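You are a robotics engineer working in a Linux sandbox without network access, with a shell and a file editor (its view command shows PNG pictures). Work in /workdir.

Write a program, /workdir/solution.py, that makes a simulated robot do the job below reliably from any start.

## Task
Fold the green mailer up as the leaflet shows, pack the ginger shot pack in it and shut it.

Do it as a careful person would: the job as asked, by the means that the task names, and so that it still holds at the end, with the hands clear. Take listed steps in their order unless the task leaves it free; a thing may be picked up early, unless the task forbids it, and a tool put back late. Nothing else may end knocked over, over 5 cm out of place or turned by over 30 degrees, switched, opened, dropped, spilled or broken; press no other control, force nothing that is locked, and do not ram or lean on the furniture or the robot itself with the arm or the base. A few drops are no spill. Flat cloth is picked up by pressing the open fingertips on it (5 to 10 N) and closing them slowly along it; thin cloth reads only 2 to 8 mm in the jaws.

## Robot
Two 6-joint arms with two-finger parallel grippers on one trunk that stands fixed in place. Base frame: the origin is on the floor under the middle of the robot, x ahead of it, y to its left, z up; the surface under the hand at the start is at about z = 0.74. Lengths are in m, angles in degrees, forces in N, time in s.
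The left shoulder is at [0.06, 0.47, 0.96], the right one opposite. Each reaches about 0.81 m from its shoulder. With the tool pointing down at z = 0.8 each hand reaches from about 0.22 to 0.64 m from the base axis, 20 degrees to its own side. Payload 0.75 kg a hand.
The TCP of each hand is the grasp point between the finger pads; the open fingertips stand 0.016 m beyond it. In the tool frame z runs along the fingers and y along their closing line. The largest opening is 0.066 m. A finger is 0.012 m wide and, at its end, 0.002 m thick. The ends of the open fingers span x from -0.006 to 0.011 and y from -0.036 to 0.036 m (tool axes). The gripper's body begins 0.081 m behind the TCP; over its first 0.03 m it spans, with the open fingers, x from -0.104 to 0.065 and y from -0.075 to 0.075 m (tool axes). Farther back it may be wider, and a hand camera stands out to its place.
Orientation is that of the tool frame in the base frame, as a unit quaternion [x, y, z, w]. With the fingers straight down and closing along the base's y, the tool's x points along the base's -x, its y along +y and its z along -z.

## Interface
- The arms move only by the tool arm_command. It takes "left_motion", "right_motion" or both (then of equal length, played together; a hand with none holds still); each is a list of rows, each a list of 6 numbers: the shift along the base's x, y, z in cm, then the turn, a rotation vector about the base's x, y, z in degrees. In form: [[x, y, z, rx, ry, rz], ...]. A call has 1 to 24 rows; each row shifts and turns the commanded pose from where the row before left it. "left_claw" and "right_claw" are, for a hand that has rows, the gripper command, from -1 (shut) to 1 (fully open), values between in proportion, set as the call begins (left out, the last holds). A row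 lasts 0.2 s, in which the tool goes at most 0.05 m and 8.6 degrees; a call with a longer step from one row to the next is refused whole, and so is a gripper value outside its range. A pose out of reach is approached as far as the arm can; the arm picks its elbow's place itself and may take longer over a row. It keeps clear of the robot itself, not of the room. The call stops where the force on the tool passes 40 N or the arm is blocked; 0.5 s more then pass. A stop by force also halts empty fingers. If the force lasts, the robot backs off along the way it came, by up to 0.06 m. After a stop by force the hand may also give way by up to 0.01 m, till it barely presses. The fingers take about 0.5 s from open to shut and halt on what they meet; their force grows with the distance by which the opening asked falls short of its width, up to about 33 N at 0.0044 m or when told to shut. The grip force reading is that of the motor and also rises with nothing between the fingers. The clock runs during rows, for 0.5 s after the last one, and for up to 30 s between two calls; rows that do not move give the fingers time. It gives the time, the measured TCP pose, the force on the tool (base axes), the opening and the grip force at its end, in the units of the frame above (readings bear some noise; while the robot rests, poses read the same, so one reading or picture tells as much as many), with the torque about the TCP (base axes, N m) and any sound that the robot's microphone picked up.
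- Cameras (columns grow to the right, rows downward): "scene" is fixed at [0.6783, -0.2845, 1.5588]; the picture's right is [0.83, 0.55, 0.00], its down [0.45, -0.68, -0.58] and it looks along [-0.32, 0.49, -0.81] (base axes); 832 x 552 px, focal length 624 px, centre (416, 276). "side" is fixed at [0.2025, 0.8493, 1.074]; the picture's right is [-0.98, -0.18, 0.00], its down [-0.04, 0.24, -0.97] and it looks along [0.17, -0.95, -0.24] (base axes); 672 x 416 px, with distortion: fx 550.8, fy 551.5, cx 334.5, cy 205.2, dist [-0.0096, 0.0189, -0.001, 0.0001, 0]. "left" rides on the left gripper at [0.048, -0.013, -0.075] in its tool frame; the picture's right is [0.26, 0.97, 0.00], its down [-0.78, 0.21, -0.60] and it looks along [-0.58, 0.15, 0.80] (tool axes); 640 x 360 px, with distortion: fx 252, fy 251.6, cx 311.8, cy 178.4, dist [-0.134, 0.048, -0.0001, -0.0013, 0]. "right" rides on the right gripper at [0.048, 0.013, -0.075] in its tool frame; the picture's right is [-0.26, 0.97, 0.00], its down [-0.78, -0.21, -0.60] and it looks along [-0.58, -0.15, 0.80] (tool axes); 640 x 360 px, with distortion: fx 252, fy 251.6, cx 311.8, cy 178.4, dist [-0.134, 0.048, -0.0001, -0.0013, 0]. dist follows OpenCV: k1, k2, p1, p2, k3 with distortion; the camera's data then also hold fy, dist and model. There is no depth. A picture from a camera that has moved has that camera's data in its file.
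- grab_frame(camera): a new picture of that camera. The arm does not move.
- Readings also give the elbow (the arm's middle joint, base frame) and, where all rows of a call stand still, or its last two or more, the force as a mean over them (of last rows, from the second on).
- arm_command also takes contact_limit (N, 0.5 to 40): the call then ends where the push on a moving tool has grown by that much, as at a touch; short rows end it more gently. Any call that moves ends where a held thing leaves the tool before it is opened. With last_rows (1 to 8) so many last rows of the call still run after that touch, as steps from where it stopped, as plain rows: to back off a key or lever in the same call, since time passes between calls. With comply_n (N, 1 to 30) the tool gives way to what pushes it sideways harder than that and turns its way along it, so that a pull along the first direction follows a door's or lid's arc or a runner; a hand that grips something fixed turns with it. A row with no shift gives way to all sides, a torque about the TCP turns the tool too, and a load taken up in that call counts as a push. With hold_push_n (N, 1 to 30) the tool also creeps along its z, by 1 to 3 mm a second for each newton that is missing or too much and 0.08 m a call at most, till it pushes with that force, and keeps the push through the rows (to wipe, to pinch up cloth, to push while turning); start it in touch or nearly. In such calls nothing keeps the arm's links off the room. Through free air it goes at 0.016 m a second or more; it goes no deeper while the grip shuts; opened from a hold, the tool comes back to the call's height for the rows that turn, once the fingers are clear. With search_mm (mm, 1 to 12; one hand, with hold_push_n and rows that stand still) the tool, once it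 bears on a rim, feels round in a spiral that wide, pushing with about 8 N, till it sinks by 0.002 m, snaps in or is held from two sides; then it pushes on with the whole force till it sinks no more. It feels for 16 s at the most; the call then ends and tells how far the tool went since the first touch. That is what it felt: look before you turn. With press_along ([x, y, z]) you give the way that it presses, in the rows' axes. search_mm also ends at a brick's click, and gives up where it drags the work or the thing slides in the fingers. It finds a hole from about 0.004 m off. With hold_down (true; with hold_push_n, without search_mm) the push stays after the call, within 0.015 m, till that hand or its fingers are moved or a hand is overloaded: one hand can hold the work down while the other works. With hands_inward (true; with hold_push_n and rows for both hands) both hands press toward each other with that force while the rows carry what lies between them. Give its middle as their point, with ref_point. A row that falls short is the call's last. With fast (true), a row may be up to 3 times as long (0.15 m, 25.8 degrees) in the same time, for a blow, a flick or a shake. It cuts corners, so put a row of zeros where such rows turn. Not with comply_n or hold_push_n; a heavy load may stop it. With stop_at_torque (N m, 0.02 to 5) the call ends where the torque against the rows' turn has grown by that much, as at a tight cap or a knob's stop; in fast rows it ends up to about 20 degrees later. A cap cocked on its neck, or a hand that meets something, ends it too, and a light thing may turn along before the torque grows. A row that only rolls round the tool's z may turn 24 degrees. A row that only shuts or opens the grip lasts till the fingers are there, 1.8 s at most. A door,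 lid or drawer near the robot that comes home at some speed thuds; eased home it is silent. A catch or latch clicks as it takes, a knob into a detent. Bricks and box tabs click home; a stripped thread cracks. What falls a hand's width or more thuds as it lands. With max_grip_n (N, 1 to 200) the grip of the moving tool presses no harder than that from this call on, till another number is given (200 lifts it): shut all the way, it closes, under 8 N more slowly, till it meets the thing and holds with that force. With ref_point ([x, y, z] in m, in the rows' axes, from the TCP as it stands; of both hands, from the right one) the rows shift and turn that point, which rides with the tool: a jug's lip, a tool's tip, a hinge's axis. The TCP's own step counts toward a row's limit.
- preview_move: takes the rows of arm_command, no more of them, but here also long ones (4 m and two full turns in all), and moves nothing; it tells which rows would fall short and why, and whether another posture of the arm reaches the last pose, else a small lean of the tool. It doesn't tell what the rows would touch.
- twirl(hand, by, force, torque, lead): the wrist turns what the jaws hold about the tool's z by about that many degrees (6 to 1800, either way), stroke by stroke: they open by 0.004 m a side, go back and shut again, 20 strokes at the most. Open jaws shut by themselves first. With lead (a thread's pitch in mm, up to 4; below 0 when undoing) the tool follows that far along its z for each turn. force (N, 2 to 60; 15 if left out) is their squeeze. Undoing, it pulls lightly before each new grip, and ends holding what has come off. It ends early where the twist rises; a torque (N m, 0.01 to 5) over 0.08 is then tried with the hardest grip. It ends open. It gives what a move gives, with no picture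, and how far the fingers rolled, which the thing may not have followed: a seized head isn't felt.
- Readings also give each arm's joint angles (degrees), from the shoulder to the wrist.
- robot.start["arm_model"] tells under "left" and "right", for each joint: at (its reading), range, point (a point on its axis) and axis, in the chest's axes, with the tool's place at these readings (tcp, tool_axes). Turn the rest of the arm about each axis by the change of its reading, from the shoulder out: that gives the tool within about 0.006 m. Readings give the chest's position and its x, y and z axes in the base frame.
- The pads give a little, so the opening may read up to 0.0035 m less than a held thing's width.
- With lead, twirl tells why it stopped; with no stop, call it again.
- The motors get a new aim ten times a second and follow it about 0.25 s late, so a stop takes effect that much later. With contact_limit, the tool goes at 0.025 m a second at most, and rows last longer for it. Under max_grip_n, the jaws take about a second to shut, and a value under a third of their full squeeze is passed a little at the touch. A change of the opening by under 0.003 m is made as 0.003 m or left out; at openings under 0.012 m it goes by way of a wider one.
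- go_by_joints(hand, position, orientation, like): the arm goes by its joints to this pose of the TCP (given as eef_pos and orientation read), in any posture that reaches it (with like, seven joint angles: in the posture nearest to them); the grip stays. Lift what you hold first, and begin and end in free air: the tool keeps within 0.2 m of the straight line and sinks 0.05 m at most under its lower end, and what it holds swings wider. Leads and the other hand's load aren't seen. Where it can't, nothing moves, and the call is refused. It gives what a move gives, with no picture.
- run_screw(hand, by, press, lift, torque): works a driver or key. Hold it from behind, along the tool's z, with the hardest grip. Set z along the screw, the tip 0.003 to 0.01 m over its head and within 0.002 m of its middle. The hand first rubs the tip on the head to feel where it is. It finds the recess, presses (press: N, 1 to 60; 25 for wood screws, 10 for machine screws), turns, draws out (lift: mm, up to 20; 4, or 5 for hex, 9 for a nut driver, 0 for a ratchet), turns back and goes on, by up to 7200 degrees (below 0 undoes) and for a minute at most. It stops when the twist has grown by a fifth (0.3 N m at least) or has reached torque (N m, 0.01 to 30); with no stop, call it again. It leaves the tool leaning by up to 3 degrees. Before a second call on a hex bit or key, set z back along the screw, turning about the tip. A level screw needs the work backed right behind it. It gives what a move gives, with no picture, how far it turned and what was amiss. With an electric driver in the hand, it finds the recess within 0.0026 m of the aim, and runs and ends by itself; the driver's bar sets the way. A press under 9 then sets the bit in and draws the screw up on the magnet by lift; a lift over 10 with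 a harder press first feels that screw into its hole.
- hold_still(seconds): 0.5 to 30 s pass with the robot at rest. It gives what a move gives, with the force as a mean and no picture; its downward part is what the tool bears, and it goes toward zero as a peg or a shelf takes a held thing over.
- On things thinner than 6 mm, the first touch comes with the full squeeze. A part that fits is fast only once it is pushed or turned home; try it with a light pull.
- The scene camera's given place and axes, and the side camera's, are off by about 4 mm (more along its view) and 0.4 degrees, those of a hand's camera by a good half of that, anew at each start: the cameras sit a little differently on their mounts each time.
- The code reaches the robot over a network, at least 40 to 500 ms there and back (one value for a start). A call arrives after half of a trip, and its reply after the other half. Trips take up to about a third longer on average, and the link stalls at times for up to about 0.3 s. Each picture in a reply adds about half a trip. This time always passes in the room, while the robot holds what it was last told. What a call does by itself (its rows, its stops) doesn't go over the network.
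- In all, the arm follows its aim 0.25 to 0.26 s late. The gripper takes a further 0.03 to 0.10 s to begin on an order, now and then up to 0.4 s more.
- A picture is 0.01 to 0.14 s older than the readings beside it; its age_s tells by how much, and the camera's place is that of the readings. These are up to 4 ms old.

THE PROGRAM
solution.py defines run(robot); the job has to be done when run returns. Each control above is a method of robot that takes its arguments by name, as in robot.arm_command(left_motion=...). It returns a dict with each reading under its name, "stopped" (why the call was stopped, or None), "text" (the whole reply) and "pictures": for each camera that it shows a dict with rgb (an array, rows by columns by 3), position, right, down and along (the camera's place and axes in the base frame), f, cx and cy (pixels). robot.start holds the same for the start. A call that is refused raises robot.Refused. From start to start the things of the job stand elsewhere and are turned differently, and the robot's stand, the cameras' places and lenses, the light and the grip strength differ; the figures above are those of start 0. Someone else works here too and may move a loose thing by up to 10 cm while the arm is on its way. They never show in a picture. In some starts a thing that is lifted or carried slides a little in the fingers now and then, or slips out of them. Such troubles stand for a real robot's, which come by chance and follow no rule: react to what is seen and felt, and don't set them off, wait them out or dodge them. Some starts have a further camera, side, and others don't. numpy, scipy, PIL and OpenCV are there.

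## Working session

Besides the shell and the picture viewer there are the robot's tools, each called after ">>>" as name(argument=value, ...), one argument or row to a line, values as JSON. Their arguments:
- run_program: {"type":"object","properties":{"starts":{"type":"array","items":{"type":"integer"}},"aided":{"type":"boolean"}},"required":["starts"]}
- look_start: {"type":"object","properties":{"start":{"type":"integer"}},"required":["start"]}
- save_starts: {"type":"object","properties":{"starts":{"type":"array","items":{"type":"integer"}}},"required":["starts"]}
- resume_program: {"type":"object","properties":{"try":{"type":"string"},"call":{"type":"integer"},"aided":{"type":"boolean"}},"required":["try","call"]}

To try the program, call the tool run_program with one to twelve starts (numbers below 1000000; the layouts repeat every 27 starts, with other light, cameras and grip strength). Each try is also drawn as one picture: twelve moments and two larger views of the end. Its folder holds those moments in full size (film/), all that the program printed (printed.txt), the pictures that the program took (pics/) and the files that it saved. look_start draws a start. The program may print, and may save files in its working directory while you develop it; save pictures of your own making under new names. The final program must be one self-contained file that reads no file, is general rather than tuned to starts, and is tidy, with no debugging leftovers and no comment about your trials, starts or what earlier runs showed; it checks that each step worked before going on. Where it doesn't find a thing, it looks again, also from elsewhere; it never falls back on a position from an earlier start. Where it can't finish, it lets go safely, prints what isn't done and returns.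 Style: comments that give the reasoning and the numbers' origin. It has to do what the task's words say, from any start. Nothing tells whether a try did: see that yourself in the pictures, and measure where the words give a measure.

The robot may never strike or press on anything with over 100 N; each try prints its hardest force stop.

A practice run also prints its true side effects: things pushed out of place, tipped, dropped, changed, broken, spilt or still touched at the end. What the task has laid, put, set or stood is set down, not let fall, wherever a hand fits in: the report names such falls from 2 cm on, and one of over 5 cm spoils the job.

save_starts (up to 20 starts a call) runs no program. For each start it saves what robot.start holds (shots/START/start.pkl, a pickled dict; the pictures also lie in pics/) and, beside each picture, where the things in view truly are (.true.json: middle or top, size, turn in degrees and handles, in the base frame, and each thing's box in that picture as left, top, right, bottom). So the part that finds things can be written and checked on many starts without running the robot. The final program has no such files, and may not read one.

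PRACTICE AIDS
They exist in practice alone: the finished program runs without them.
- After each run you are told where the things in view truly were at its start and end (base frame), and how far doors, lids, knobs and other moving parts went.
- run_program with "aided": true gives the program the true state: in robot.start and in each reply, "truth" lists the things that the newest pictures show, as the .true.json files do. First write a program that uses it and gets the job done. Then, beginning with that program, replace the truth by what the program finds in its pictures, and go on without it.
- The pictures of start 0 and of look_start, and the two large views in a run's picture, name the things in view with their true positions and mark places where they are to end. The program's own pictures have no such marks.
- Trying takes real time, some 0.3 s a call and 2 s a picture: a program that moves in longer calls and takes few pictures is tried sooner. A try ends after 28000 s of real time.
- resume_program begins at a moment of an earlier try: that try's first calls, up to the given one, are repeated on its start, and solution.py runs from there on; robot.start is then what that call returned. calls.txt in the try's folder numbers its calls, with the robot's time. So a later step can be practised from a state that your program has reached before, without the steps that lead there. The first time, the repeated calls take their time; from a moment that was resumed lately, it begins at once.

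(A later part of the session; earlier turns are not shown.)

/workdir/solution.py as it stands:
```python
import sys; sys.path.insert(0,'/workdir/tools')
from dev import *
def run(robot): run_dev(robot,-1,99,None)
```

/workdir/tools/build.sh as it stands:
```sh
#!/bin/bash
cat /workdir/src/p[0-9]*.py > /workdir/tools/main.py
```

```bash
cd /workdir; for s in 7; do sed -n '/^== 7 /,$p' runs/064_start$s/log.txt | grep -v '^\.' | cut -c1-170 | head -120; done
```

```text
== 7 call 425 clock 827 real 930
PACK 399,-275,-16 err 2.0,3.6,0.9
L 430 pinch_front:1353 413,56,0 err 0.7,-0.6,0.4 doubt 0.004 Lfe=84/86 Rtop=88/92 Rinner=91/87
  432 pinch_front:1355 r(-55,44,15) e(-3,0,-1) w2/30 | -2,-1,-0
  433 carry:1375 r(-54,47,15) e(-1,3,-1) w2/30 | -1,-3,0
L 441 stand_by:1753 354,4,-0 err -0.2,-1.7,0.4 doubt 0.007 Lfe=85/86 Rtop=88/93 Rinner=91/87
PACK 399,-275,-16 err 2.0,3.6,0.9
L 446 pinch_front:1353 354,3,-0 err -0.0,-0.4,0.4 doubt 0.005 Lfe=85/86 Rtop=88/93 Rinner=91/87
L 452 fold_side:1551 353,3,-0 err 0.4,-0.8,0.3 doubt 0.003 lid=3/1 Lfe=85/86 Rtop=88/93 Rinner=91/87
  459 curl_side:1445 l(-6,128,62) e(-0,-1,-2) w66/1 | 1,-2,-0 Louter=27 Ltop=10 Linner=9
  461 curl_side:1450 l(-5,163,43) e(1,-1,1) w66/0 | 1,-2,-0 Louter=11 Ltop=1 Linner=1
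L 467 again:1546 354,1,-1 err 0.4,-0.7,0.3 doubt 0.004 lid=4/1 Lfe=85/86 Ltop=3/1 Rtop=88/92 Rinner=91/87
  472 raise_side:1472 l(-0,103,30) e(-0,-2,1) w66/0 | 1,-2,-0 Louter=23 Ltop=5 Linner=4
  473 raise_side:1473 l(-3,60,54) e(-1,-1,-0) w66/0 | 1,-2,-0 Lbe=89 Lfe=89 Louter=88 Ltop=1 Linner=1
  475 raise_side:1476 l(1,91,48) e(1,-0,-1) w66/0 | 1,-2,-0 Lbe=86 Lfe=87 Louter=50
L 481 again:1546 355,-1,-1 err -0.6,0.9,0.3 doubt 0.006 lid=4/1 Lfe=84/87 Louter=51/50 Ltop=1/1 Rtop=88/92 Rinner=91/87
  482 enter:860 l(-15,207,135) e(0,2,-0) w24/0 | -1,1,0
  484 roll_side:1494 l(1,141,59) e(1,1,1) w24/0 | -1,1,0 Louter=67
  485 roll_side:1495 l(-1,93,61) e(-2,-1,-2) w24/0 | -1,1,0 Lbe=90 Lfe=90 Louter=91 Ltop=20 Linner=9
  486 roll_side:1496 l(-1,83,49) e(-2,0,-1) w24/0 | -1,1,0 Ltop=71
  487 roll_side:1507 l(-1,81,41) e(-1,0,-1) w24/0 | -1,1,0 Ltop=99
  488 roll_side:1507 l(-3,79,32) e(-3,-2,-0) w25/2 | -1,1,0 Linner=33
  489 roll_side:1507 l(-5,79,21) e(-5,-1,-2) w25/1 | -1,1,0 Linner=52
  490 roll_side:1507 l(-5,78,8) e(-4,-1,-1) w26/6 | -1,1,0 Linner=60
  491 latch_side:1512 l(-2,85,8) e(-2,3,-1) w10/5 | 0,0,-0 Ltop=70 Linner=108
  492 latch_side:1517 l(-3,85,8) e(-3,0,-4) w10/4 | -0,1,0
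  495 latch_side:1520 l(-4,87,9) e(-4,2,-3) w30/0 | -0,1,0
L 501 again:1546 355,-2,-1 err 0.1,1.1,0.3 doubt 0.003 lid=4/1 Lfe=84/90 Louter=90/90 Ltop=60/70 Linner=85/108 Rtop=88/92 Rinner=91/87
  506 press_side:1532 l(-2,85,52) e(-2,1,0) w0/22 | 0,1,0 Linner=106
L 523 stand_by:1753 355,1,-1 err -0.3,-0.4,0.3 doubt 0.011 Ltop=88/70 Linner=91/105 Rtop=88/92 Rinner=91/87
== 8 call 523 clock 1018 real 1216
PACK 398,-276,-16 err 1.2,2.1,0.5
  524 enter:860 r(-6,205,135) e(1,0,-0) w66/0 | -0,-0,0
TOOK 398,-278,-197 err 2.2,1.0,0.1 w 53.4 lean 0
  530 put_pack_in:1609 r(45,279,43) e(-2,1,-2) w53/8 | -0,-0,0 pack(43,-279,39,74,t0) inhand(1,-1,4)
  532 put_pack_in:1610 r(-11,-1,89) e(-1,-1,-3) w53/8 | -0,-0,0 pack(-9,-0,87,-0,t15) inhand(2,-1,3)
  533 put_pack_in:1612 r(-7,-1,41) e(-3,-1,-3) w53/8 | -0,-0,0 pack(-5,-1,39,-0,t15) inhand(2,-1,2)
  534 put_pack_in:1613 r(-2,-1,29) e(-2,-1,-2) w53/8 | -0,-0,0 Louter=88 Ltop=66 Linner=90 pack(-1,-1,27,-0,t14) inhand(2,-0,2)
  535 release_pack:1109 r(1,-3,31) e(1,-3,-0) w61/0 | -1,-15,0 Lbe=86 Lfe=86 Louter=52 Ltop=56 Linner=64 pack(3,-16,21,-0,t0) inhand(34,2,9)
L 544 stand_by:1753 354,-13,-0 err -0.5,-1.2,0.3 doubt 0.015 lid=2/-1 Lbe=89/86 Lfe=89/86 Louter=89/52 Ltop=88/56 Linner=91/64 Rtop=88/92 Rinner=91/87
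PACK 360,-18,-90 err 3.2,12.4,0.3
  545 enter:860 r(-7,205,135) e(1,-0,-0) w40/0 | -0,-1,0
L 549 pinch_front:1353 354,-15,-0 err -0.5,1.1,0.3 doubt 0.021 Lbe=89/86 Lfe=89/86 Louter=89/52 Ltop=88/56 Linner=91/64 Rtop=88/92 Rinner=91/87
  550 pinch_front:1354 r(-57,44,17) e(-1,0,1) w40/0 | 1,1,1
  551 pinch_front:1355 r(-54,44,15) e(-1,-0,-1) w2/30 | -1,1,0 pack(6,-16,21,0,t0)
  552 carry:1375 r(-51,46,15) e(1,2,-1) w2/30 | 3,-2,-1 pack(6,-16,21,0,t0)
  554 release_front:1363 r(-53,44,13) e(-0,-0,-3) w40/0 | 6,-1,1 pack(7,-16,21,0,t0)
L 560 stand_by:1753 362,5,1 err -0.5,-0.2,0.1 doubt 0.017 Lbe=89/86 Lfe=89/86 Louter=89/52 Ltop=88/56 Linner=91/64 Rtop=88/92 Rinner=91/87
PACK 371,1,-90 err 3.3,12.4,-1.0
  561 enter:860 r(-12,205,135) e(1,1,0) w66/0 | -0,-0,0
  566 put_pack_in:1604 r(4,14,31) e(1,-2,0) w55/8 | -2,-0,0 pack(6,-16,21,0,t0) inhand(2,2,10)
  567 put_pack_in:1613 r(1,2,31) e(1,2,0) w55/9 | -4,13,-0 lid=-1 pack(6,-16,21,1,t0) inhand(2,2,10)
L 577 stand_by:1753 357,18,0 err -0.1,0.0,0.1 doubt 0.015 Lbe=89/86 Lfe=89/86 Louter=89/52 Ltop=88/56 Linner=91/64 Rtop=88/92 Rinner=91/87
== 9 call 577 clock 1117 real 1298
  578 enter:860 r(-12,203,134) e(-1,-1,-2) w33/0 | -0,0,0
L 582 hold_tuck:1626 357,19,0 err 0.4,-1.0,0.1 doubt 0.014 Lbe=90/86 Lfe=89/86 Louter=89/52 Ltop=88/56 Linner=91/64 Rtop=88/92 Rinner=91/87
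  585 hold_tuck:1629 r(56,-9,141) e(1,-1,-1) w2/30 | 2,1,-0 pack(7,-16,21,0,t0)
L 589 hold_tuck:1633 359,18,-0 err -0.2,1.4,0.2 doubt 0.012 Lbe=90/86 Lfe=89/86 Louter=89/52 Ltop=88/56 Linner=91/64 Rtop=88/92 Rinner=91/87
  590 enter:860 l(-8,204,135) e(3,-1,-0) w36/0 | -0,1,0
  593 squeeze_wing:1650 l(42,69,117) e(-3,-2,-1) w36/1 | -0,1,0 Lwing=108
  594 squeeze_wing:1652 l(46,50,117) e(-1,-0,-1) w27/0 | -0,1,0 Lwing=144
  595 squeeze_wing:1653 l(52,49,116) e(-2,-1,-1) w6/30 | -1,0,1 Lwing=172 pack(5,-16,21,2,t0)
  597 release_wing:1658 l(55,50,116) e(1,-0,-2) w50/0 | -1,0,0 Lwing=141
  598 release_wing:1659 l(55,124,123) e(1,-1,-0) w50/0 | -1,0,0 Lwing=102
L 606 stand_by:1753 359,20,-0 err -0.1,-0.6,0.2 doubt 0.020 Lbe=90/86 Lfe=89/86 Louter=88/52 Ltop=88/56 Linner=91/64 Rtop=88/92 Rinner=91/87
== 10 call 606 clock 1165 real 1372
  607 enter:860 r(-9,206,135) e(0,1,-0) w40/0 | -0,-1,0
L 611 pinch_front:1353 360,19,-0 err -0.4,0.6,0.1 doubt 0.022 Lbe=90/86 Lfe=89/86 Louter=88/52 Ltop=88/56 Linner=91/64 Rtop=88/92 Rinner=91/87
  613 pinch_front:1355 r(-55,44,15) e(-3,0,-1) w2/30 | -0,-1,-2 pack(4,-16,21,2,t0)
  614 carry:1375 r(-53,43,15) e(-1,-1,-1) w2/30 | 1,1,-2 pack(4,-16,21,2,t0)
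  616 release_front:1363 r(-54,43,15) e(-1,-0,-1) w40/0 | 9,2,4 pack(4,-15,21,2,t0)
L 622 stand_by:1753 365,8,4 err -1.0,-1.4,-0.0 doubt 0.016 Lbe=90/86 Lfe=89/86 Louter=88/52 Ltop=88/56 Linner=91/64 Rtop=88/92 Rinner=91/87
  623 enter:860 l(4,204,135) e(0,-1,0) w33/0 | -1,-1,-0
L 627 hold_tuck:1626 364,7,4 err -0.5,-0.5,0.1 doubt 0.019 Lbe=90/86 Lfe=89/86 Louter=87/52 Ltop=88/56 Linner=91/64 Rtop=88/92 Rinner=91/87
  631 hold_tuck:1632 l(53,-10,141) e(-2,-2,-1) w2/30 | -0,-1,-0 lid=1
L 634 hold_tuck:1633 364,8,4 err -0.5,-1.6,-0.3 doubt 0.015 Lbe=90/86 Lfe=89/86 Louter=86/52 Ltop=88/56 Linner=91/64 Rtop=88/92 Rinner=91/87
  638 squeeze_wing:1650 r(43,70,117) e(-3,-2,-1) w36/1 | -1,-1,-0 Rwing=112
  639 squeeze_wing:1652 r(45,49,117) e(-2,-1,-1) w27/1 | -0,-1,0 Rwing=149
  640 squeeze_wing:1653 r(49,47,117) e(-5,-3,-1) w6/30 | -1,1,-1 Rwing=172 pack(3,-15,21,-0,t0)
  641 shut_lid:1687 r(49,47,117) e(-5,-3,-1) w6/30 | -1,1,-1
  643 release_tuck:1638 l(54,1,149) e(-1,1,-1) w33/0 | 1,1,-1 pack(4,-15,21,-0,t0)
  646 shut_lid:1690 l(45,-28,143) e(-0,2,1) w33/1 | 3,2,-2 tuck=111 pack(3,-15,21,0,t0)
  647 release_wing:1658 r(54,49,116) e(0,-1,-2) w40/0 | 3,2,-2 Rwing=146
  648 release_wing:1659 r(53,124,122) e(-1,-1,-1) w40/0 | 4,2,-2 Rwing=103
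L 651 shut_lid:1694 367,11,2 err 0.9,-0.3,0.2 doubt 0.012 tuck=112/111 Lbe=90/86 Lfe=89/86 Louter=86/52 Ltop=88/56 Linner=91/64 Rtop=88/92 Rinner=91/87
TROUBLE 651 OutOfReach("the right arm would run into a joint's stop")
  652 back_off:1744 r(53,52,118) e(0,1,0) w40/0 | 1,-0,0 Rwing=143
  655 back_off:1744 r(47,52,117) e(1,0,-1) w40/0 | 1,-0,0 Rwing=136
  656 back_off:1744 r(45,72,119) e(-0,-0,1) w40/0 | 1,-0,0 Rwing=104
  660 back_off:1746 r(-19,207,135) e(1,0,0) w50/0 | 1,-0,0 tuck=113
  662 back_off:1744 l(93,-28,182) e(0,1,0) w33/0 | 1,-0,0 tuck=67
  665 leave:864 l(-2,203,142) e(1,-2,7) w43/0 r(-18,206,137) e(-0,2,2) w50/0 | -10,146,15 back=92 lid=11 tuck=108 pack(4,-16,21,-1,t0)
  666 leave:865 l(-4,207,131) e(-1,2,-4) w66/0 r(-15,204,138) e(2,-1,3) w66/0 | -10,146,15 lid=-0 tuck=67
L 669 stand_by:1753 351,155,17 err 1.2,0.5,0.0 doubt 0.032 lid=1/-0 tuck=112/67 Lfe=89/86 Louter=86/52 Ltop=88/57 Linner=91/64 Rtop=88/92 Rinner=91/87
  670 enter:860 r(-69,194,135) e(-0,1,-0) w40/0 | 1,1,0
L 674 pinch_front:1353 352,154,17 err -0.1,2.0,0.2 doubt 0.027 tuck=112/67 Lfe=89/86 Louter=86/52 Ltop=88/57 Linner=91/64 Router=92/89 Rtop=88/92 Rinner=91/87
  675 pinch_front:1354 r(-53,38,21) e(2,-6,4) w39/0 | 1,2,1 back=89 lid=2 Rwing=120 pack(5,-16,21,-0,t0)
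  676 pinch_front:1355 r(-53,39,19) e(-0,-4,3) w2/30 | 1,1,1
  677 carry:1375 r(-50,40,20) e(2,-4,4) w2/30 | 3,1,0 pack(6,-17,21,-1,t0)
  678 release_front:1362 r(-50,40,20) e(2,-4,4) w2/30 | 3,0,0
  679 release_front:1363 r(-50,40,20) e(2,-3,4) w40/0 | 12,3,4 Rwing=104 pack(6,-16,21,-0,t0)
  680 lift_off:1271 r(-57,61,95) e(3,-3,4) w40/0 | 12,3,4
L 685 stand_by:1753 369,10,4 err -1.7,-1.9,0.0 doubt 0.024 tuck=113/67 Lbe=90/86 Lfe=89/86 Louter=85/51 Ltop=88/57 Linner=91/64 Rtop=88/92 Rinner=91/87
  686 enter:860 r(-23,204,135) e(0,0,0) w40/0 | -2,-2,0
L 690 pinch_front:1353 369,8,4 err -1.9,-0.2,-0.1 doubt 0.024 tuck=114/67 Lbe=90/86 Lfe=89/86 Louter=85/51 Ltop=88/57 Linner=91/64 Rtop=88/92 Rinner=91/87
  691 pinch_front:1354 r(-56,43,18) e(0,-1,2) w40/0 | 11,-1,7 lid=-0 pack(3,-16,21,-1,t0)
  692 pinch_front:1355 r(-53,42,17) e(-1,-2,1) w2/30 | -1,-4,1 lid=-4 Rwing=108 pack(2,-15,21,2,t0) inhand(22,55,4)
  693 carry:1375 r(-50,43,17) e(2,-0,1) w2/30 | 3,-6,1 pack(1,-14,21,1,t0) inhand(22,54,5)
  695 release_front:1363 r(-52,43,18) e(1,-1,2) w40/0 | 15,-3,7 lid=-1 Rwing=103 pack(4,-14,21,2,t0)
  696 lift_off:1271 r(-60,64,92) e(1,-0,1) w40/0 | 11,-4,6 pack(3,-14,21,2,t0)
L 701 stand_by:1753 368,3,6 err -2.0,-1.8,-0.1 doubt 0.029 tuck=115/67 Lbe=90/86 Lfe=89/86 Louter=85/51 Ltop=88/57 Linner=91/64 Rtop=88/92 Rinner=91/87
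  702 enter:860 l(12,206,134) e(1,1,-1) w33/0 | -2,-2,-0
L 706 hold_tuck:1626 369,2,6 err -2.4,-1.4,0.1 doubt 0.028 tuck=115/67 Lbe=90/86 Lfe=89/86 Louter=84/51 Ltop=88/57 Linner=91/64 Rtop=88/92 Rinner=91/87
  708 hold_tuck:1628 l(55,-7,146) e(0,1,4) w33/0 | 11,-25,-7 lid=5 tuck=105 pack(4,-15,21,2,t0)
  709 hold_tuck:1629 l(54,-10,142) e(-1,-2,0) w0/24 | 57,-35,2 back=92 lid=11 tuck=94 pack(-1,-15,21,4,t0)
TROUBLE 709 Trouble('the tuck flap is not between the fingers')
  711 back_off:1743 l(54,-11,142) e(-1,-3,-0) w33/0 | 66,-35,-4 lid=9 tuck=100 pack(-1,-15,21,4,t0)
  712 back_off:1744 l(54,99,172) e(-1,-3,-3) w33/0 | 66,-14,-3 lid=5 tuck=68 pack(-0,-15,21,4,t0)
L 721 stand_by:1753 435,-4,2 err 0.5,-1.5,-0.0 doubt 0.037 lid=6/5 tuck=116/68 Lbe=90/87 Lfe=89/86 Louter=83/51 Ltop=88/57 Linner=91/64 Rtop=88/92 Rinner=91/87
  722 enter:860 r(-19,204,136) e(-0,0,1) w40/0 | 0,-1,-0
```

```bash
cd /workdir; for s in 0 2 7 11 22; do echo "#### $s"; sed -n '/^== 6 /,/^== 8 /p' runs/064_start$s/log.txt | grep -E 'roll_side|latch_side|press_side|HEARD|STOP|again|raise_side:1476|curl_side:1450' | cut -c1-135 | grep -v '^L'; done
```

```text
#### 0
  346 curl_side:1450 r(-5,165,42) e(1,1,0) w66/0 | 1,3,1 Rtop=22 Rinner=4
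  360 raise_side:1476 r(-0,91,48) e(-0,-0,-1) w66/0 | 0,0,1 Rbe=87 Rfe=86 Router=51
  369 roll_side:1494 r(2,139,59) e(2,-1,0) w24/0 | -1,-2,0 Router=55
  370 roll_side:1495 r(-2,93,62) e(-2,-2,-0) w24/0 | -0,-2,0 Rbe=90 Rfe=90 Router=90 Rtop=29
  371 roll_side:1496 r(-1,82,50) e(-2,-1,0) w24/0 | -0,-2,0 Rtop=73 Rinner=11
  372 roll_side:1507 r(-1,81,43) e(-1,-1,2) w25/0 | -0,-2,0 Rtop=92
  373 roll_side:1507 r(-2,80,34) e(-2,-1,2) w25/1 | -0,-2,0 Rtop=97 Rinner=37
  374 roll_side:1507 r(-3,80,24) e(-3,-1,0) w23/2 | -0,-2,0 Rinner=53
  375 roll_side:1507 r(-1,77,10) e(-1,-1,1) w27/2 | -0,-2,-0 Rinner=58
  STOP 376 latch_side:1512 stopped in row 5 (right hand): the held thing left the tool; the commanded pose is now the measured one
  377 latch_side:1512 l(-51,43,15) e(1,3,-1) w2/33 | 1,-1,0 Rtop=80 Rinner=99
  HEARD 378 click, click
  378 latch_side:1512 r(3,85,8) e(3,3,-1) w10/2 | 1,-1,0 back=88
. 378 latch_side:1512 r(3,85,8) e(3,3,-1) w10/2 | 1,-1,0
  379 latch_side:1517 r(-2,87,7) e(-1,2,-5) w10/1 | -1,-3,-1
. 380 latch_side:1518 r(-2,87,5) e(-2,2,-0) w10/0 | -1,-3,-1
. 381 latch_side:1519 r(-1,88,5) e(-1,3,-1) w14/0 | -1,-3,-1
  382 latch_side:1520 r(-3,90,5) e(-3,5,-7) w30/0 | -1,-3,-1
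. 383 latch_side:1521 r(2,81,79) e(2,-3,3) w30/0 | -1,-3,-1
. 391 press_side:1530 r(0,84,75) e(0,-0,0) w0/26 | -0,-2,0
. 392 press_side:1531 r(-0,83,56) e(-0,-1,0) w0/26 | -0,-2,0
  393 press_side:1532 r(-1,83,52) e(-1,-1,0) w0/26 | -0,-3,0 Rtop=95 Rinner=86
. 394 press_side:1534 r(-2,82,76) e(-2,-2,1) w0/26 | -0,-3,0
  438 curl_side:1450 l(-6,163,42) e(-0,-1,0) w66/0 | 0,-2,-0 Louter=11 Ltop=1 Linner=1
  452 raise_side:1476 l(-1,91,49) e(-0,-0,-0) w66/0 | 0,-1,-1 Lbe=85 Lfe=86 Louter=50
  461 roll_side:1494 l(1,141,58) e(1,1,-1) w24/0 | -1,0,-0 Louter=65
  462 roll_side:1495 l(-1,93,62) e(-2,-2,0) w23/0 | -1,1,0 Lbe=90 Lfe=90 Louter=91 Ltop=15 Linner=9
  463 roll_side:1496 l(-1,81,51) e(-2,-2,1) w24/0 | -1,1,0 Ltop=62
  464 roll_side:1507 l(-2,79,43) e(-1,-2,1) w24/1 | -1,0,0 Ltop=90
  465 roll_side:1507 l(-2,78,35) e(-2,-2,2) w24/2 | -1,0,0 Ltop=100 Linner=28
  466 roll_side:1507 l(-3,77,24) e(-3,-3,1) w24/1 | -1,1,0 Linner=47
  467 roll_side:1507 l(-3,75,9) e(-3,-3,0) w28/0 | -1,1,0 Linner=57
  STOP 468 latch_side:1512 stopped in row 5 (left hand): the held thing left the tool; the commanded pose is now the measured one
  HEARD 469 click, click
  469 latch_side:1512 r(-53,44,15) e(-0,2,-1) w2/33 | -0,1,-0 Ltop=80 Linner=100
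. 470 latch_side:1512 l(-2,84,6) e(-2,2,-3) w10/1 | -0,1,-0
. 470 latch_side:1512 l(-2,84,6) e(-2,2,-3) w10/1 | -0,1,-0
. 471 latch_side:1517 l(-3,85,9) e(-3,0,-3) w10/1 | -1,2,1
. 472 latch_side:1518 l(-3,86,3) e(-3,1,-2) w10/2 | -1,2,1
. 473 latch_side:1519 l(-2,87,3) e(-2,2,-3) w14/0 | -1,2,1
  474 latch_side:1520 l(-1,87,9) e(-1,2,-3) w30/0 | -1,1,1 Linner=98
. 475 latch_side:1521 l(0,83,76) e(0,-2,-0) w30/0 | -1,1,1
. 483 press_side:1530 l(0,84,75) e(0,-0,-0) w0/23 | -1,2,-0
. 484 press_side:1531 l(-0,84,56) e(-0,-0,-0) w0/24 | -1,2,-0
  485 press_side:1532 l(-3,85,51) e(-2,1,-1) w0/23 | -1,2,-0 Ltop=86 Linner=93
. 486 press_side:1534 l(-2,82,76) e(-2,-2,1) w0/24 | -1,2,-0
#### 2
  346 curl_side:1450 r(-5,165,42) e(1,0,1) w66/0 | 1,3,1 Rtop=22 Rinner=4
  360 raise_side:1476 r(-1,91,48) e(-1,0,-1) w66/0 | 1,0,1 Rbe=87 Rfe=87 Router=51
  369 roll_side:1494 r(1,139,59) e(1,-1,0) w24/0 | 0,-2,0 Router=55
  370 roll_side:1495 r(-2,93,64) e(-3,-2,2) w24/0 | 0,-2,0 Rbe=90 Rfe=90 Router=90 Rtop=26
  371 roll_side:1496 r(-2,82,52) e(-3,-1,2) w25/1 | -0,-1,0 Rtop=66 Rinner=11
  372 roll_side:1507 r(-2,81,42) e(-2,-1,0) w24/0 | -0,-1,0 Rtop=96
  373 roll_side:1507 r(-2,80,36) e(-2,-0,4) w25/1 | -0,-1,0 Rtop=100 Rinner=28
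  374 roll_side:1507 r(-1,79,26) e(-1,-1,2) w23/2 | -0,-2,0 Rinner=50
  375 roll_side:1507 r(-0,77,12) e(-1,-1,3) w27/1 | -0,-2,0 Rinner=56
  STOP 376 latch_side:1512 stopped in row 5 (right hand): the held thing left the tool; the commanded pose is now the measured one
  377 latch_side:1512 l(-51,42,15) e(2,2,-1) w2/24 | 1,-1,1 Rtop=80 Rinner=99
  HEARD 378 click, click
. 378 latch_side:1512 r(3,84,8) e(3,2,-1) w10/3 | 1,-0,1
. 378 latch_side:1512 r(3,84,8) e(3,2,-1) w10/3 | 1,-0,1
  379 latch_side:1517 r(-1,86,6) e(-1,1,-6) w9/0 | -0,-1,-0 Rtop=83
. 380 latch_side:1518 r(-2,86,4) e(-2,1,-1) w9/0 | -0,-2,-0
  381 latch_side:1519 r(-2,87,4) e(-2,2,-2) w14/0 | -0,-1,-0 Rinner=96
  382 latch_side:1520 r(-2,88,8) e(-2,3,-4) w30/0 | -0,-1,-0
. 383 latch_side:1521 r(0,84,77) e(0,-1,1) w30/0 | -0,-2,-0
. 391 press_side:1530 r(-0,84,75) e(-0,-0,0) w0/19 | -0,-2,0
. 392 press_side:1531 r(0,83,58) e(0,-1,2) w0/19 | -0,-2,0
  393 press_side:1532 r(-1,84,52) e(-1,0,-0) w0/19 | -0,-2,0 Rtop=95 Rinner=86
. 394 press_side:1534 r(-1,83,78) e(-1,-1,3) w0/19 | -1,-2,-0
  438 curl_side:1450 l(-5,165,43) e(1,0,1) w66/0 | 2,-2,-1 Louter=10 Ltop=1 Linner=1
  452 raise_side:1476 l(-2,91,48) e(-2,-0,-1) w66/0 | 2,-1,-0 Lbe=86 Lfe=86 Louter=51
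  461 roll_side:1494 l(1,142,59) e(1,2,1) w24/0 | 1,1,0 Louter=66
  462 roll_side:1495 l(-1,93,62) e(-1,-1,-1) w23/0 | 1,1,0 Lbe=90 Lfe=90 Louter=91 Ltop=18 Linner=10
  463 roll_side:1496 l(-1,82,50) e(-2,-0,0) w24/0 | 1,1,0 Ltop=66
  464 roll_side:1507 l(-1,81,42) e(-1,-0,1) w25/1 | 0,1,0 Ltop=92
  465 roll_side:1507 l(-3,79,34) e(-2,-2,2) w23/2 | 0,1,0 Ltop=100 Linner=28
  466 roll_side:1507 l(-2,79,25) e(-1,-2,2) w24/2 | 0,1,0 Linner=46
  467 roll_side:1507 l(-1,77,10) e(-1,-2,1) w28/2 | 0,1,0 Linner=56
  HEARD 468 click, click
  STOP 468 latch_side:1512 stopped in row 5 (left hand): the held thing left the tool; the commanded pose is now the measured one
  469 latch_side:1512 r(-53,42,19) e(2,0,3) w2/24 | 1,0,0 Ltop=80 Linner=99
. 470 latch_side:1512 l(0,85,6) e(0,3,-3) w11/1 | 1,0,0
. 470 latch_side:1512 l(0,85,6) e(0,3,-3) w11/1 | 1,0,0
. 471 latch_side:1517 l(-1,86,9) e(-1,1,-3) w11/0 | 1,1,0
. 472 latch_side:1518 l(-1,86,3) e(-1,1,-2) w10/0 | 0,1,0
  473 latch_side:1519 l(-1,88,3) e(-1,3,-3) w14/1 | 0,1,0 back=89
  474 latch_side:1520 l(-2,90,8) e(-2,5,-4) w30/0 | 0,1,0
. 475 latch_side:1521 l(2,81,76) e(2,-4,-0) w30/0 | 0,1,1
. 483 press_side:1530 l(-1,84,75) e(-1,-0,0) w0/17 | -0,2,0
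. 484 press_side:1531 l(-2,84,56) e(-2,0,-0) w0/17 | -0,2,0
  485 press_side:1532 l(-2,85,50) e(-2,1,-2) w0/17 | -0,2,0 Ltop=95 Linner=86
. 486 press_side:1534 l(-0,82,75) e(-0,-2,0) w0/17 | 0,2,0
#### 7
  369 curl_side:1450 r(-6,163,41) e(0,-1,-0) w66/0 | 0,4,1 Rtop=12 Rinner=15
  383 raise_side:1476 r(-2,89,48) e(-1,-2,-1) w66/0 | 0,0,1 Rfe=87 Router=51
  392 roll_side:1494 r(2,139,60) e(2,-1,1) w24/0 | -0,-1,-0 Router=54
  393 roll_side:1495 r(-2,91,62) e(-3,-3,0) w24/0 | -0,-1,-0 Rfe=90 Router=90 Rtop=20 Rinner=20
  394 roll_side:1496 r(-2,81,50) e(-2,-1,-0) w24/0 | -0,-1,-0 Rbe=91 Rtop=63 Rinner=28
  395 roll_side:1507 r(-2,80,42) e(-2,-1,1) w23/3 | -0,-1,0 Rtop=87
  396 roll_side:1507 r(-4,79,31) e(-4,-2,-1) w26/1 | -0,-1,-0 Rtop=96 Rinner=41
  397 roll_side:1507 r(-4,79,23) e(-4,-1,-1) w23/2 | -0,-1,-0 Rinner=54
  398 roll_side:1507 r(-4,77,8) e(-4,-1,-1) w28/3 | -1,-2,-0 Rinner=59
  HEARD 399 click, click
  STOP 399 latch_side:1512 stopped in row 5 (right hand): the held thing left the tool; the commanded pose is now the measured one
  400 latch_side:1512 l(-51,42,14) e(0,1,-2) w2/30 | 1,-0,0 back=88 Rtop=82 Rinner=97
. 401 latch_side:1512 r(0,85,6) e(0,2,-3) w10/1 | 1,-0,0
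. 401 latch_side:1512 r(0,85,6) e(0,2,-3) w10/1 | 1,-0,0
  402 latch_side:1517 r(-2,86,7) e(-2,1,-5) w10/2 | -1,-1,-1
. 403 latch_side:1518 r(-3,85,5) e(-3,0,-0) w10/1 | -1,-1,-1
. 404 latch_side:1519 r(-2,86,5) e(-2,1,-1) w14/0 | -1,-1,-0
  405 latch_side:1520 r(-3,88,8) e(-3,3,-4) w30/0 | -1,-0,-0
. 406 latch_side:1521 r(1,83,77) e(1,-2,0) w30/0 | -1,-0,-0
. 414 press_side:1530 r(3,84,76) e(3,0,1) w0/23 | -0,-2,0
. 415 press_side:1531 r(0,84,55) e(-0,-0,-1) w0/24 | -1,-2,0
  416 press_side:1532 r(-0,84,52) e(-0,-0,0) w0/24 | -1,-2,0 Rtop=92 Rinner=88
. 417 press_side:1534 r(-1,83,76) e(-1,-1,1) w0/24 | -1,-2,-0
  461 curl_side:1450 l(-5,163,43) e(1,-1,1) w66/0 | 1,-2,-0 Louter=11 Ltop=1 Linner=1
  475 raise_side:1476 l(1,91,48) e(1,-0,-1) w66/0 | 1,-2,-0 Lbe=86 Lfe=87 Louter=50
  484 roll_side:1494 l(1,141,59) e(1,1,1) w24/0 | -1,1,0 Louter=67
  485 roll_side:1495 l(-1,93,61) e(-2,-1,-2) w24/0 | -1,1,0 Lbe=90 Lfe=90 Louter=91 Ltop=20 Linner=9
  486 roll_side:1496 l(-1,83,49) e(-2,0,-1) w24/0 | -1,1,0 Ltop=71
  487 roll_side:1507 l(-1,81,41) e(-1,0,-1) w24/0 | -1,1,0 Ltop=99
  488 roll_side:1507 l(-3,79,32) e(-3,-2,-0) w25/2 | -1,1,0 Linner=33
  489 roll_side:1507 l(-5,79,21) e(-5,-1,-2) w25/1 | -1,1,0 Linner=52
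  490 roll_side:1507 l(-5,78,8) e(-4,-1,-1) w26/6 | -1,1,0 Linner=60
  491 latch_side:1512 l(-2,85,8) e(-2,3,-1) w10/5 | 0,0,-0 Ltop=70 Linner=108
  492 latch_side:1517 l(-3,85,8) e(-3,0,-4) w10/4 | -0,1,0
. 493 latch_side:1518 l(-3,85,4) e(-3,0,-1) w10/4 | -0,1,0
. 494 latch_side:1519 l(-3,86,3) e(-3,1,-3) w14/0 | -0,1,0
  495 latch_side:1520 l(-4,87,9) e(-4,2,-3) w30/0 | -0,1,0
. 496 latch_side:1521 l(-1,84,76) e(-1,-1,0) w30/0 | -0,1,0
. 504 press_side:1530 l(0,83,74) e(0,-1,-1) w0/23 | 0,1,0
. 505 press_side:1531 l(-2,85,57) e(-2,1,1) w0/22 | 0,1,0
  506 press_side:1532 l(-2,85,52) e(-2,1,0) w0/22 | 0,1,0 Linner=106
. 507 press_side:1534 l(1,85,77) e(1,1,2) w0/22 | 0,1,0
. 508 press_side:1530 l(-24,85,76) e(1,1,1) w0/23 | 0,1,0
. 509 press_side:1531 l(-25,83,57) e(-0,-1,1) w0/22 | 0,1,0
. 510 press_side:1532 l(-27,84,52) e(-2,0,0) w0/22 | 0,1,0
. 511 press_side:1534 l(-26,84,75) e(-1,-0,0) w0/22 | 0,1,0
. 512 press_side:1530 l(15,85,74) e(0,1,-1) w0/22 | 0,1,0
. 513 press_side:1531 l(16,84,56) e(1,0,0) w0/22 | 0,1,0
. 514 press_side:1532 l(14,86,52) e(-1,2,0) w0/22 | 0,1,0
. 515 press_side:1534 l(17,85,76) e(2,1,1) w0/22 | 0,1,0
#### 11
  322 curl_side:1450 r(-7,164,41) e(-1,-1,-1) w66/0 | 0,2,1 Router=11 Rtop=1 Rinner=1
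  336 raise_side:1476 r(-0,89,50) e(-0,-2,1) w66/0 | 1,1,1 Rfe=86 Router=51
  345 roll_side:1494 r(1,142,58) e(2,2,-1) w24/0 | 0,-1,0 Router=67
  346 roll_side:1495 r(-1,93,62) e(-1,-2,-0) w24/0 | 0,-2,0 Rbe=93 Rfe=94 Router=91 Rtop=22 Rinner=10
  347 roll_side:1496 r(-1,82,52) e(-1,-1,2) w24/0 | 0,-1,0 Rfe=99 Rtop=67
  348 roll_side:1507 r(-0,79,45) e(0,-2,4) w24/0 | 0,-1,0 Rtop=88
  349 roll_side:1507 r(0,79,37) e(1,-2,5) w24/2 | 0,-2,0 Rfe=95 Rtop=93 Rinner=33
  350 roll_side:1507 r(1,78,27) e(1,-2,3) w24/2 | 0,-2,0 Rfe=90 Rtop=98 Rinner=47
  351 roll_side:1507 r(2,78,14) e(2,-1,5) w25/3 | 0,-1,0 Rbe=91 Rinner=57
  STOP 352 latch_side:1512 stopped in row 5 (right hand): the held thing left the tool; the commanded pose is now the measured one
  353 latch_side:1512 l(-52,43,15) e(2,2,-1) w2/33 | 1,0,1 Rtop=79 Rinner=101
  HEARD 354 click, click
  354 latch_side:1512 r(1,85,5) e(1,3,-4) w10/1 | 1,-0,0 back=88 Rtop=81
. 354 latch_side:1512 r(1,85,5) e(1,3,-4) w10/1 | 1,-0,0
  355 latch_side:1517 r(-3,86,7) e(-3,1,-4) w10/1 | -0,-1,-0
. 356 latch_side:1518 r(-3,86,4) e(-3,1,-1) w10/0 | -1,-1,-1
  357 latch_side:1519 r(-3,87,5) e(-3,2,-1) w14/0 | -1,-1,-1 Rinner=97
  358 latch_side:1520 r(-3,88,8) e(-3,2,-4) w30/0 | -1,-1,-1
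. 359 latch_side:1521 r(0,85,76) e(1,-0,0) w30/0 | -1,-1,-1
. 367 press_side:1530 r(1,84,76) e(1,-0,1) w0/25 | -0,-3,0
. 368 press_side:1531 r(-0,84,57) e(-0,-0,1) w0/25 | -0,-3,0
  369 press_side:1532 r(-1,84,52) e(-1,-0,-0) w0/26 | -0,-3,0 Rtop=95 Rinner=85
. 370 press_side:1534 r(-2,83,76) e(-2,-1,1) w0/26 | -1,-3,-0
  414 curl_side:1450 l(-6,165,41) e(0,-0,-1) w66/0 | 0,-1,-0 Louter=11 Ltop=1 Linner=1
  428 raise_side:1476 l(-0,90,48) e(0,-1,-1) w66/0 | 1,-1,-1 Lbe=86 Lfe=86 Louter=50
  437 roll_side:1494 l(1,142,60) e(1,2,1) w24/0 | 0,1,-0 Louter=66
  438 roll_side:1495 l(1,93,61) e(1,-1,-1) w23/0 | 0,1,-0 Lbe=90 Lfe=90 Louter=91 Ltop=20 Linner=10
  439 roll_side:1496 l(1,81,50) e(0,-2,-1) w24/0 | 0,1,-0 Ltop=69
  440 roll_side:1507 l(1,80,42) e(1,-2,0) w24/2 | 0,1,-0 Ltop=92
  441 roll_side:1507 l(0,79,34) e(0,-1,2) w24/2 | 0,1,-0 Ltop=100 Linner=28
  442 roll_side:1507 l(-1,79,22) e(-1,-1,-1) w24/2 | 0,1,-0 Linner=49
  443 roll_side:1507 l(-0,78,7) e(-0,-1,-2) w26/4 | 0,1,-0 Linner=61
  STOP 444 latch_side:1512 stopped in row 5 (left hand): the held thing left the tool; the commanded pose is now the measured one
  HEARD 445 click, click
  445 latch_side:1512 r(-52,42,16) e(2,1,0) w2/33 | 1,-0,-0 Ltop=80 Linner=99
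. 446 latch_side:1512 l(1,85,7) e(1,3,-2) w10/2 | 1,0,-0
. 446 latch_side:1512 l(1,85,7) e(1,3,-2) w10/2 | 1,0,-0
. 447 latch_side:1517 l(-1,86,9) e(-1,1,-3) w10/1 | 0,1,-0
. 448 latch_side:1518 l(-2,86,3) e(-2,1,-2) w10/0 | 0,1,-0
. 449 latch_side:1519 l(-1,87,3) e(-1,2,-3) w14/0 | -0,0,-0
. 450 latch_side:1520 l(-1,87,9) e(-1,2,-3) w30/0 | -0,0,-0
. 451 latch_side:1521 l(1,84,76) e(1,-2,-0) w30/0 | -0,0,0
. 459 press_side:1530 l(0,84,75) e(0,0,0) w0/26 | -1,2,0
. 460 press_side:1531 l(-0,83,55) e(-0,-1,-1) w0/26 | -1,2,0
  461 press_side:1532 l(-3,86,50) e(-3,2,-2) w0/26 | -1,2,0 Ltop=87 Linner=92
. 462 press_side:1534 l(-2,84,78) e(-2,-0,3) w0/26 | -1,2,0
#### 22
  348 curl_side:1450 r(-6,165,41) e(-0,-0,-1) w66/0 | 1,2,1 Rtop=22 Rinner=6
  362 raise_side:1476 r(-0,92,49) e(-0,1,0) w66/0 | 0,-0,1 Rbe=87 Router=51
  371 roll_side:1494 r(-0,141,58) e(0,1,-0) w24/0 | -0,-1,0 Router=54
  372 roll_side:1495 r(-3,91,62) e(-4,-3,0) w24/0 | -0,-1,0 Rbe=90 Router=90 Rtop=31 Rinner=8
  373 roll_side:1496 r(-3,82,51) e(-3,-1,1) w24/0 | -0,-1,0 Rtop=70 Rinner=14
  374 roll_side:1507 r(-2,80,46) e(-2,-1,4) w25/3 | -0,-1,0 Rtop=82 Rinner=17
  375 roll_side:1507 r(-2,80,37) e(-2,-1,5) w24/2 | -0,-1,0 Rtop=91 Rinner=38
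  376 roll_side:1507 r(-3,80,24) e(-3,-1,1) w24/1 | -0,-1,0 back=85 Rtop=96 Rinner=54
  377 roll_side:1507 r(-3,78,10) e(-3,-1,1) w27/0 | 0,-1,0 back=83 Router=88 Rtop=87 Rinner=71
  STOP 378 latch_side:1512 stopped in row 5 (right hand): the held thing left the tool; the commanded pose is now the measured one
  379 latch_side:1512 l(-52,44,14) e(1,4,-2) w2/33 | 1,-0,0 Rtop=78 Rinner=101
. 380 latch_side:1512 r(0,85,6) e(0,3,-3) w11/2 | 1,-0,0
. 380 latch_side:1512 r(0,85,6) e(0,3,-3) w11/2 | 1,-0,0
  381 latch_side:1517 r(-1,86,7) e(-1,1,-5) w10/1 | 0,-1,-0
  HEARD 382 click, click
  382 latch_side:1518 r(-1,86,5) e(-1,1,-0) w10/3 | 0,-2,-0 back=88 Rtop=81 Rinner=98
. 383 latch_side:1519 r(-1,87,5) e(-1,2,-1) w14/0 | 0,-2,-0
  384 latch_side:1520 r(-2,88,7) e(-2,3,-5) w30/0 | 0,-2,-0
. 385 latch_side:1521 r(1,84,79) e(1,-1,3) w30/0 | 0,-2,-0
. 393 press_side:1530 r(-0,84,74) e(-0,-0,-1) w0/26 | -0,-2,0
. 394 press_side:1531 r(-0,83,56) e(-0,-1,0) w0/26 | -0,-3,0
  395 press_side:1532 r(-3,84,50) e(-3,-0,-2) w0/26 | -0,-3,0 Rtop=95 Rinner=85
  396 press_side:1534 r(-3,83,76) e(-3,-1,1) w0/25 | -2,-5,-1
  440 curl_side:1450 l(-7,165,41) e(-1,1,-1) w66/0 | 0,-2,-1 Louter=11 Ltop=1 Linner=1
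  454 raise_side:1476 l(2,91,49) e(2,0,0) w66/0 | 0,-2,-1 Lbe=86 Lfe=86 Louter=49
  463 roll_side:1494 l(0,141,58) e(0,1,0) w24/0 | -0,0,-0 Louter=66
  464 roll_side:1495 l(-2,94,62) e(-2,-0,0) w24/0 | -0,0,0 Lbe=90 Lfe=90 Louter=91 Ltop=12 Linner=8
  465 roll_side:1496 l(-2,81,52) e(-2,-1,2) w24/0 | -0,0,0 Ltop=59 Linner=10
  466 roll_side:1507 l(-2,81,41) e(-1,-1,-0) w25/1 | -0,0,0 Ltop=95
  467 roll_side:1507 l(-1,78,36) e(-1,-2,3) w25/0 | -0,0,0 Ltop=99 Linner=24
  468 roll_side:1507 l(-2,78,26) e(-2,-2,2) w25/1 | -0,0,0 Linner=46
  469 roll_side:1507 l(-1,77,12) e(-1,-2,3) w26/2 | -0,0,0 Linner=58
  470 latch_side:1512 l(-0,83,13) e(-0,1,4) w11/5 | -0,-0,-0 Ltop=71 Linner=107
. 471 latch_side:1517 l(-2,84,13) e(-2,-1,1) w11/4 | -1,1,0
. 472 latch_side:1518 l(-1,84,8) e(-1,-1,3) w11/5 | -1,1,0
. 473 latch_side:1519 l(-2,86,6) e(-2,0,0) w14/1 | -1,1,0
. 474 latch_side:1520 l(-0,85,13) e(-0,0,1) w30/0 | -1,1,0
. 475 latch_side:1521 l(-1,86,77) e(-1,1,1) w30/0 | -1,1,0
. 483 press_side:1530 l(2,83,75) e(2,-1,-0) w0/26 | -0,1,0
. 484 press_side:1531 l(-1,84,56) e(-1,-0,0) w0/25 | -0,1,0
. 485 press_side:1532 l(-2,86,51) e(-2,2,-1) w0/25 | -0,1,0
. 486 press_side:1534 l(-2,85,76) e(-2,1,1) w0/25 | -0,1,0
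. 487 press_side:1530 l(-23,84,76) e(2,0,1) w0/25 | -1,1,0
. 488 press_side:1531 l(-26,84,56) e(-1,0,0) w0/25 | -1,1,0
  489 press_side:1532 l(-26,85,52) e(-1,1,-0) w0/25 | -1,1,0 Linner=104
. 490 press_side:1534 l(-25,83,75) e(-0,-1,-0) w0/25 | -1,1,0
. 491 press_side:1530 l(16,85,74) e(1,1,-1) w0/25 | -0,1,0
. 492 press_side:1531 l(15,85,56) e(0,1,0) w0/25 | -0,1,0
. 493 press_side:1532 l(15,86,52) e(-0,2,-0) w0/25 | -0,2,0
. 494 press_side:1534 l(15,84,76) e(0,0,1) w0/25 | -0,2,0
```

```bash
cd /workdir; cat tools/exp.sh; for s in 7 22; do grep -E '^L .*again' runs/064_start$s/log.txt | cut -c1-60; done; for s in 2 19; do echo "### $s"; grep -v '^\.' runs/064_start$s/log.txt | grep -n -E 'PACK|PARK|TOOK|TROUBLE|STOP|pack\(|^== ' | cut -c1-170 | head -70; done
```

```text
#!/bin/bash
# exp.sh run state [fix] <<< "body using j"
/workdir/tools/build.sh
d=$(ls -d /workdir/runs/$1* | tail -1)
{ echo "import sys; sys.path.insert(0,'/workdir/tools')"; echo "from dev import *"; echo "def body(j):"; sed 's/^/    /'; echo "def run(robot): run_exp(robot,'$d/state_$2.pkl',body,${3:-None})"; } > /workdir/solution.py
L 375 again:1546 415,55,0 err 0.1,-0.2,0.1 doubt 0.005 Lfe=8
L 389 again:1546 416,56,1 err -0.4,-1.3,-0.1 doubt 0.006 Lfe
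L 411 again:1546 415,58,0 err -0.5,-2.3,0.0 doubt 0.006 lid=
L 467 again:1546 354,1,-1 err 0.4,-0.7,0.3 doubt 0.004 lid=4
L 481 again:1546 355,-1,-1 err -0.6,0.9,0.3 doubt 0.006 lid=
L 501 again:1546 355,-2,-1 err 0.1,1.1,0.3 doubt 0.003 lid=4
L 354 again:1546 419,57,0 err -0.3,-1.1,0.1 doubt 0.007 Lfe=
L 368 again:1546 419,58,1 err -0.3,-1.4,0.2 doubt 0.008 Lfe=
L 390 again:1546 419,58,0 err -0.1,-2.1,0.2 doubt 0.009 Lfe=
L 446 again:1546 353,5,-0 err -0.4,-0.6,-0.1 doubt 0.002 Lbe
L 460 again:1546 354,2,-1 err -0.3,0.4,-0.1 doubt 0.008 Lbe=
L 480 again:1546 353,2,-1 err -0.5,1.7,0.1 doubt 0.002 Lfe=8
### 2
7:== 0 call 34 clock 60 real 52
8:PACK 374,-98,21 err -1.2,0.4,-1.0
9:PARK [ 504. -216.  -90.]
11:  36 enter:861 r(-117,297,90) e(-2,1,-0) w66/0 | 0,0,-0 pack(-120,-275,18,-90,t0)
12:  38 take_pack:1031 r(-114,296,131) e(1,1,1) w66/0 | 0,0,-0 pack(-169,-252,18,-90,t0)
14:PACK 276,-98,14 err -0.8,-8.8,-7.5
15:  49 take_pack:1027 r(-170,253,23) e(-1,2,-0) w53/9 | 0,0,-0 pack(-169,-255,18,-90,t0) inhand(-2,-3,5)
16:TOOK 276,-88,-160 err -2.4,3.5,-0.8 w 53.4 lean 0
17:  50 park_pack:1099 r(-167,252,37) e(1,1,-1) w53/9 | 0,0,-0 pack(-167,-254,33,-90,t0) inhand(-2,-2,4)
18:  51 park_pack:1100 r(1,450,37) e(0,-1,-1) w53/9 | 0,0,0 pack(1,-451,31,-21,t1) inhand(-1,-3,6)
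19:  52 park_pack:1101 r(1,450,24) e(-0,-0,1) w53/9 | 0,0,0 pack(1,-451,18,-20,t0) inhand(-1,-3,6)
21:PACK 507,-215,-90 err -0.7,-0.5,-0.6
26:PACK 506,-215,-88 err -1.5,0.2,0.5
33:== 1 call 116 clock 204 real 183
34:PACK 506,-214,-88 err -0.9,0.5,0.8
44:== 2 call 158 clock 283 real 272
45:PACK 507,-215,-88 err -0.6,-0.1,0.5
57:== 3 call 195 clock 344 real 345
58:PACK 507,-215,-88 err -0.8,-0.1,1.2
66:== 4 call 223 clock 403 real 414
67:PACK 507,-215,-88 err -0.6,-0.4,0.9
75:PACK 506,-215,-89 err -1.8,-0.3,-0.2
87:== 5 call 280 clock 512 real 520
88:PACK 506,-215,-90 err -1.6,-0.4,-0.7
100:== 6 call 320 clock 592 real 608
101:PACK 505,-215,-90 err -2.3,-0.4,-0.5
124:  STOP 376 latch_side:1512 stopped in row 5 (right hand): the held thing left the tool; the commanded pose is now the measured one
134:== 7 call 402 clock 750 real 840
135:PACK 506,-216,91 err -1.8,-1.1,0.4
139:PACK 505,-215,-90 err -2.0,-0.3,-0.6
160:  STOP 468 latch_side:1512 stopped in row 5 (left hand): the held thing left the tool; the commanded pose is now the measured one
168:== 8 call 494 clock 919 real 1084
169:PACK 506,-216,-90 err -1.4,-1.1,-1.3
171:TOOK 506,-215,-89 err -2.6,-0.4,-0.3 w 53.4 lean 0
172:  501 put_pack_in:1609 r(145,218,42) e(-2,0,-3) w53/9 | 1,0,1 pack(144,-222,39,0,t0) inhand(1,-4,3)
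173:  STOP 502 put_pack_in:1610 stopped in row 9 (right hand): the held thing left the tool; the commanded pose is now the measured one
174:  502 put_pack_in:1610 r(67,218,71) e(0,-0,0) w26/0 | 0,0,0 pack(102,-220,18,1,t0)
175:TROUBLE 502 Trouble('the pack has slipped out of the fingers')
177:PACK 461,-216,-90 err -2.5,-0.5,-1.0
178:TOOK 461,-215,-89 err -2.5,0.7,-0.3 w 53.4 lean 0
179:  518 put_pack_in:1609 r(101,219,43) e(-1,1,-2) w53/9 | 0,1,0 pack(102,-220,40,1,t0) inhand(0,-4,3)
180:  520 put_pack_in:1610 r(-10,1,89) e(1,0,-3) w53/10 | 0,1,0 pack(-7,-2,87,-0,t15) inhand(0,-3,3)
181:  521 put_pack_in:1612 r(-5,1,42) e(-1,1,-2) w53/10 | 0,1,0 pack(-3,-3,39,-0,t15) inhand(0,-2,3)
182:  522 put_pack_in:1613 r(-1,1,29) e(-1,1,-2) w53/9 | 1,2,0 pack(1,-3,27,-0,t15) inhand(-0,-2,3)
183:  523 release_pack:1109 r(2,0,31) e(2,0,-0) w61/0 | 0,2,0 pack(6,-3,21,1,t0) inhand(1,-1,10)
185:== 9 call 532 clock 978 real 1135
196:== 10 call 561 clock 1025 real 1205
199:  569 hold_tuck:1629 l(56,-9,143) e(1,-1,1) w2/24 | 1,-0,0 pack(6,-3,21,-0,t0)
204:  585 shut_lid:1690 l(48,-28,143) e(2,2,1) w33/0 | 4,2,-0 tuck=112 pack(5,-3,21,0,t0)
209:  594 shut_lid:1700 l(-28,-28,62) e(1,2,2) w34/3 | 4,0,-0 back=92 lid=72 tuck=109 pack(5,-3,21,1,t0)
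210:  STOP 595 shut_lid:1702 stopped in row 5 (left hand): the held thing left the tool; the commanded pose is now the measured one
211:  596 shut_lid:1702 r(57,46,16) e(-1,1,-2) w0/17 | 2,2,-2 tuck=101 pack(5,-3,21,0,t0)
212:  597 shut_lid:1702 l(-40,-29,63) e(-3,1,-3) w34/1 | -2,-0,-4 lid=77 pack(5,-2,21,0,t0)
214:  599 press_lid:1709 l(-44,-28,49) e(1,2,-3) w42/1 | -3,0,-4 lid=90 tuck=90 pack(5,-3,21,-0,t0)
216:== 11 call 608 clock 1106 real 1335
217:== end call 608 clock 1106 real 1335
218:== end call 608 clock 1106 real 1335
### 19
7:== 0 call 34 clock 58 real 51
8:PACK 510,-62,-59 err -1.1,0.8,-0.8
9:PARK [ 576. -192.  -90.]
11:TOOK 512,-60,-58 err 1.5,2.6,0.2 w 55.1 lean 18
12:  41 park_pack:1099 r(37,284,37) e(-1,-1,-1) w56/0 | 1,0,0 pack(36,-290,18,17,t0) inhand(10,6,16)
13:  STOP 42 park_pack:1100 stopped in row 1 (right hand): the held thing left the tool; the commanded pose is now the measured one
14:  42 park_pack:1100 r(39,287,40) e(0,-0,0) w19/0 | 1,0,0 pack(55,-284,18,18,t0) inhand(8,-12,22)
15:TROUBLE 42 Trouble('the pack has slipped out of the fingers')
18:PACK 528,-52,-58 err -0.6,1.9,-2.1
19:PARK [ 576. -192.  -90.]
20:TROUBLE 51 Trouble('the pack lies out of reach')
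22:PACK 529,-51,-56 err 0.2,2.4,-0.2
23:PARK [ 576. -192.  -90.]
24:TROUBLE 60 Trouble('the pack lies out of reach')
26:PACK 529,-52,-57 err 0.3,1.5,-1.3
27:PARK [ 576. -192.  -90.]
28:TROUBLE 69 Trouble('the pack lies out of reach')
38:== end call 78 clock 115 real 101
```

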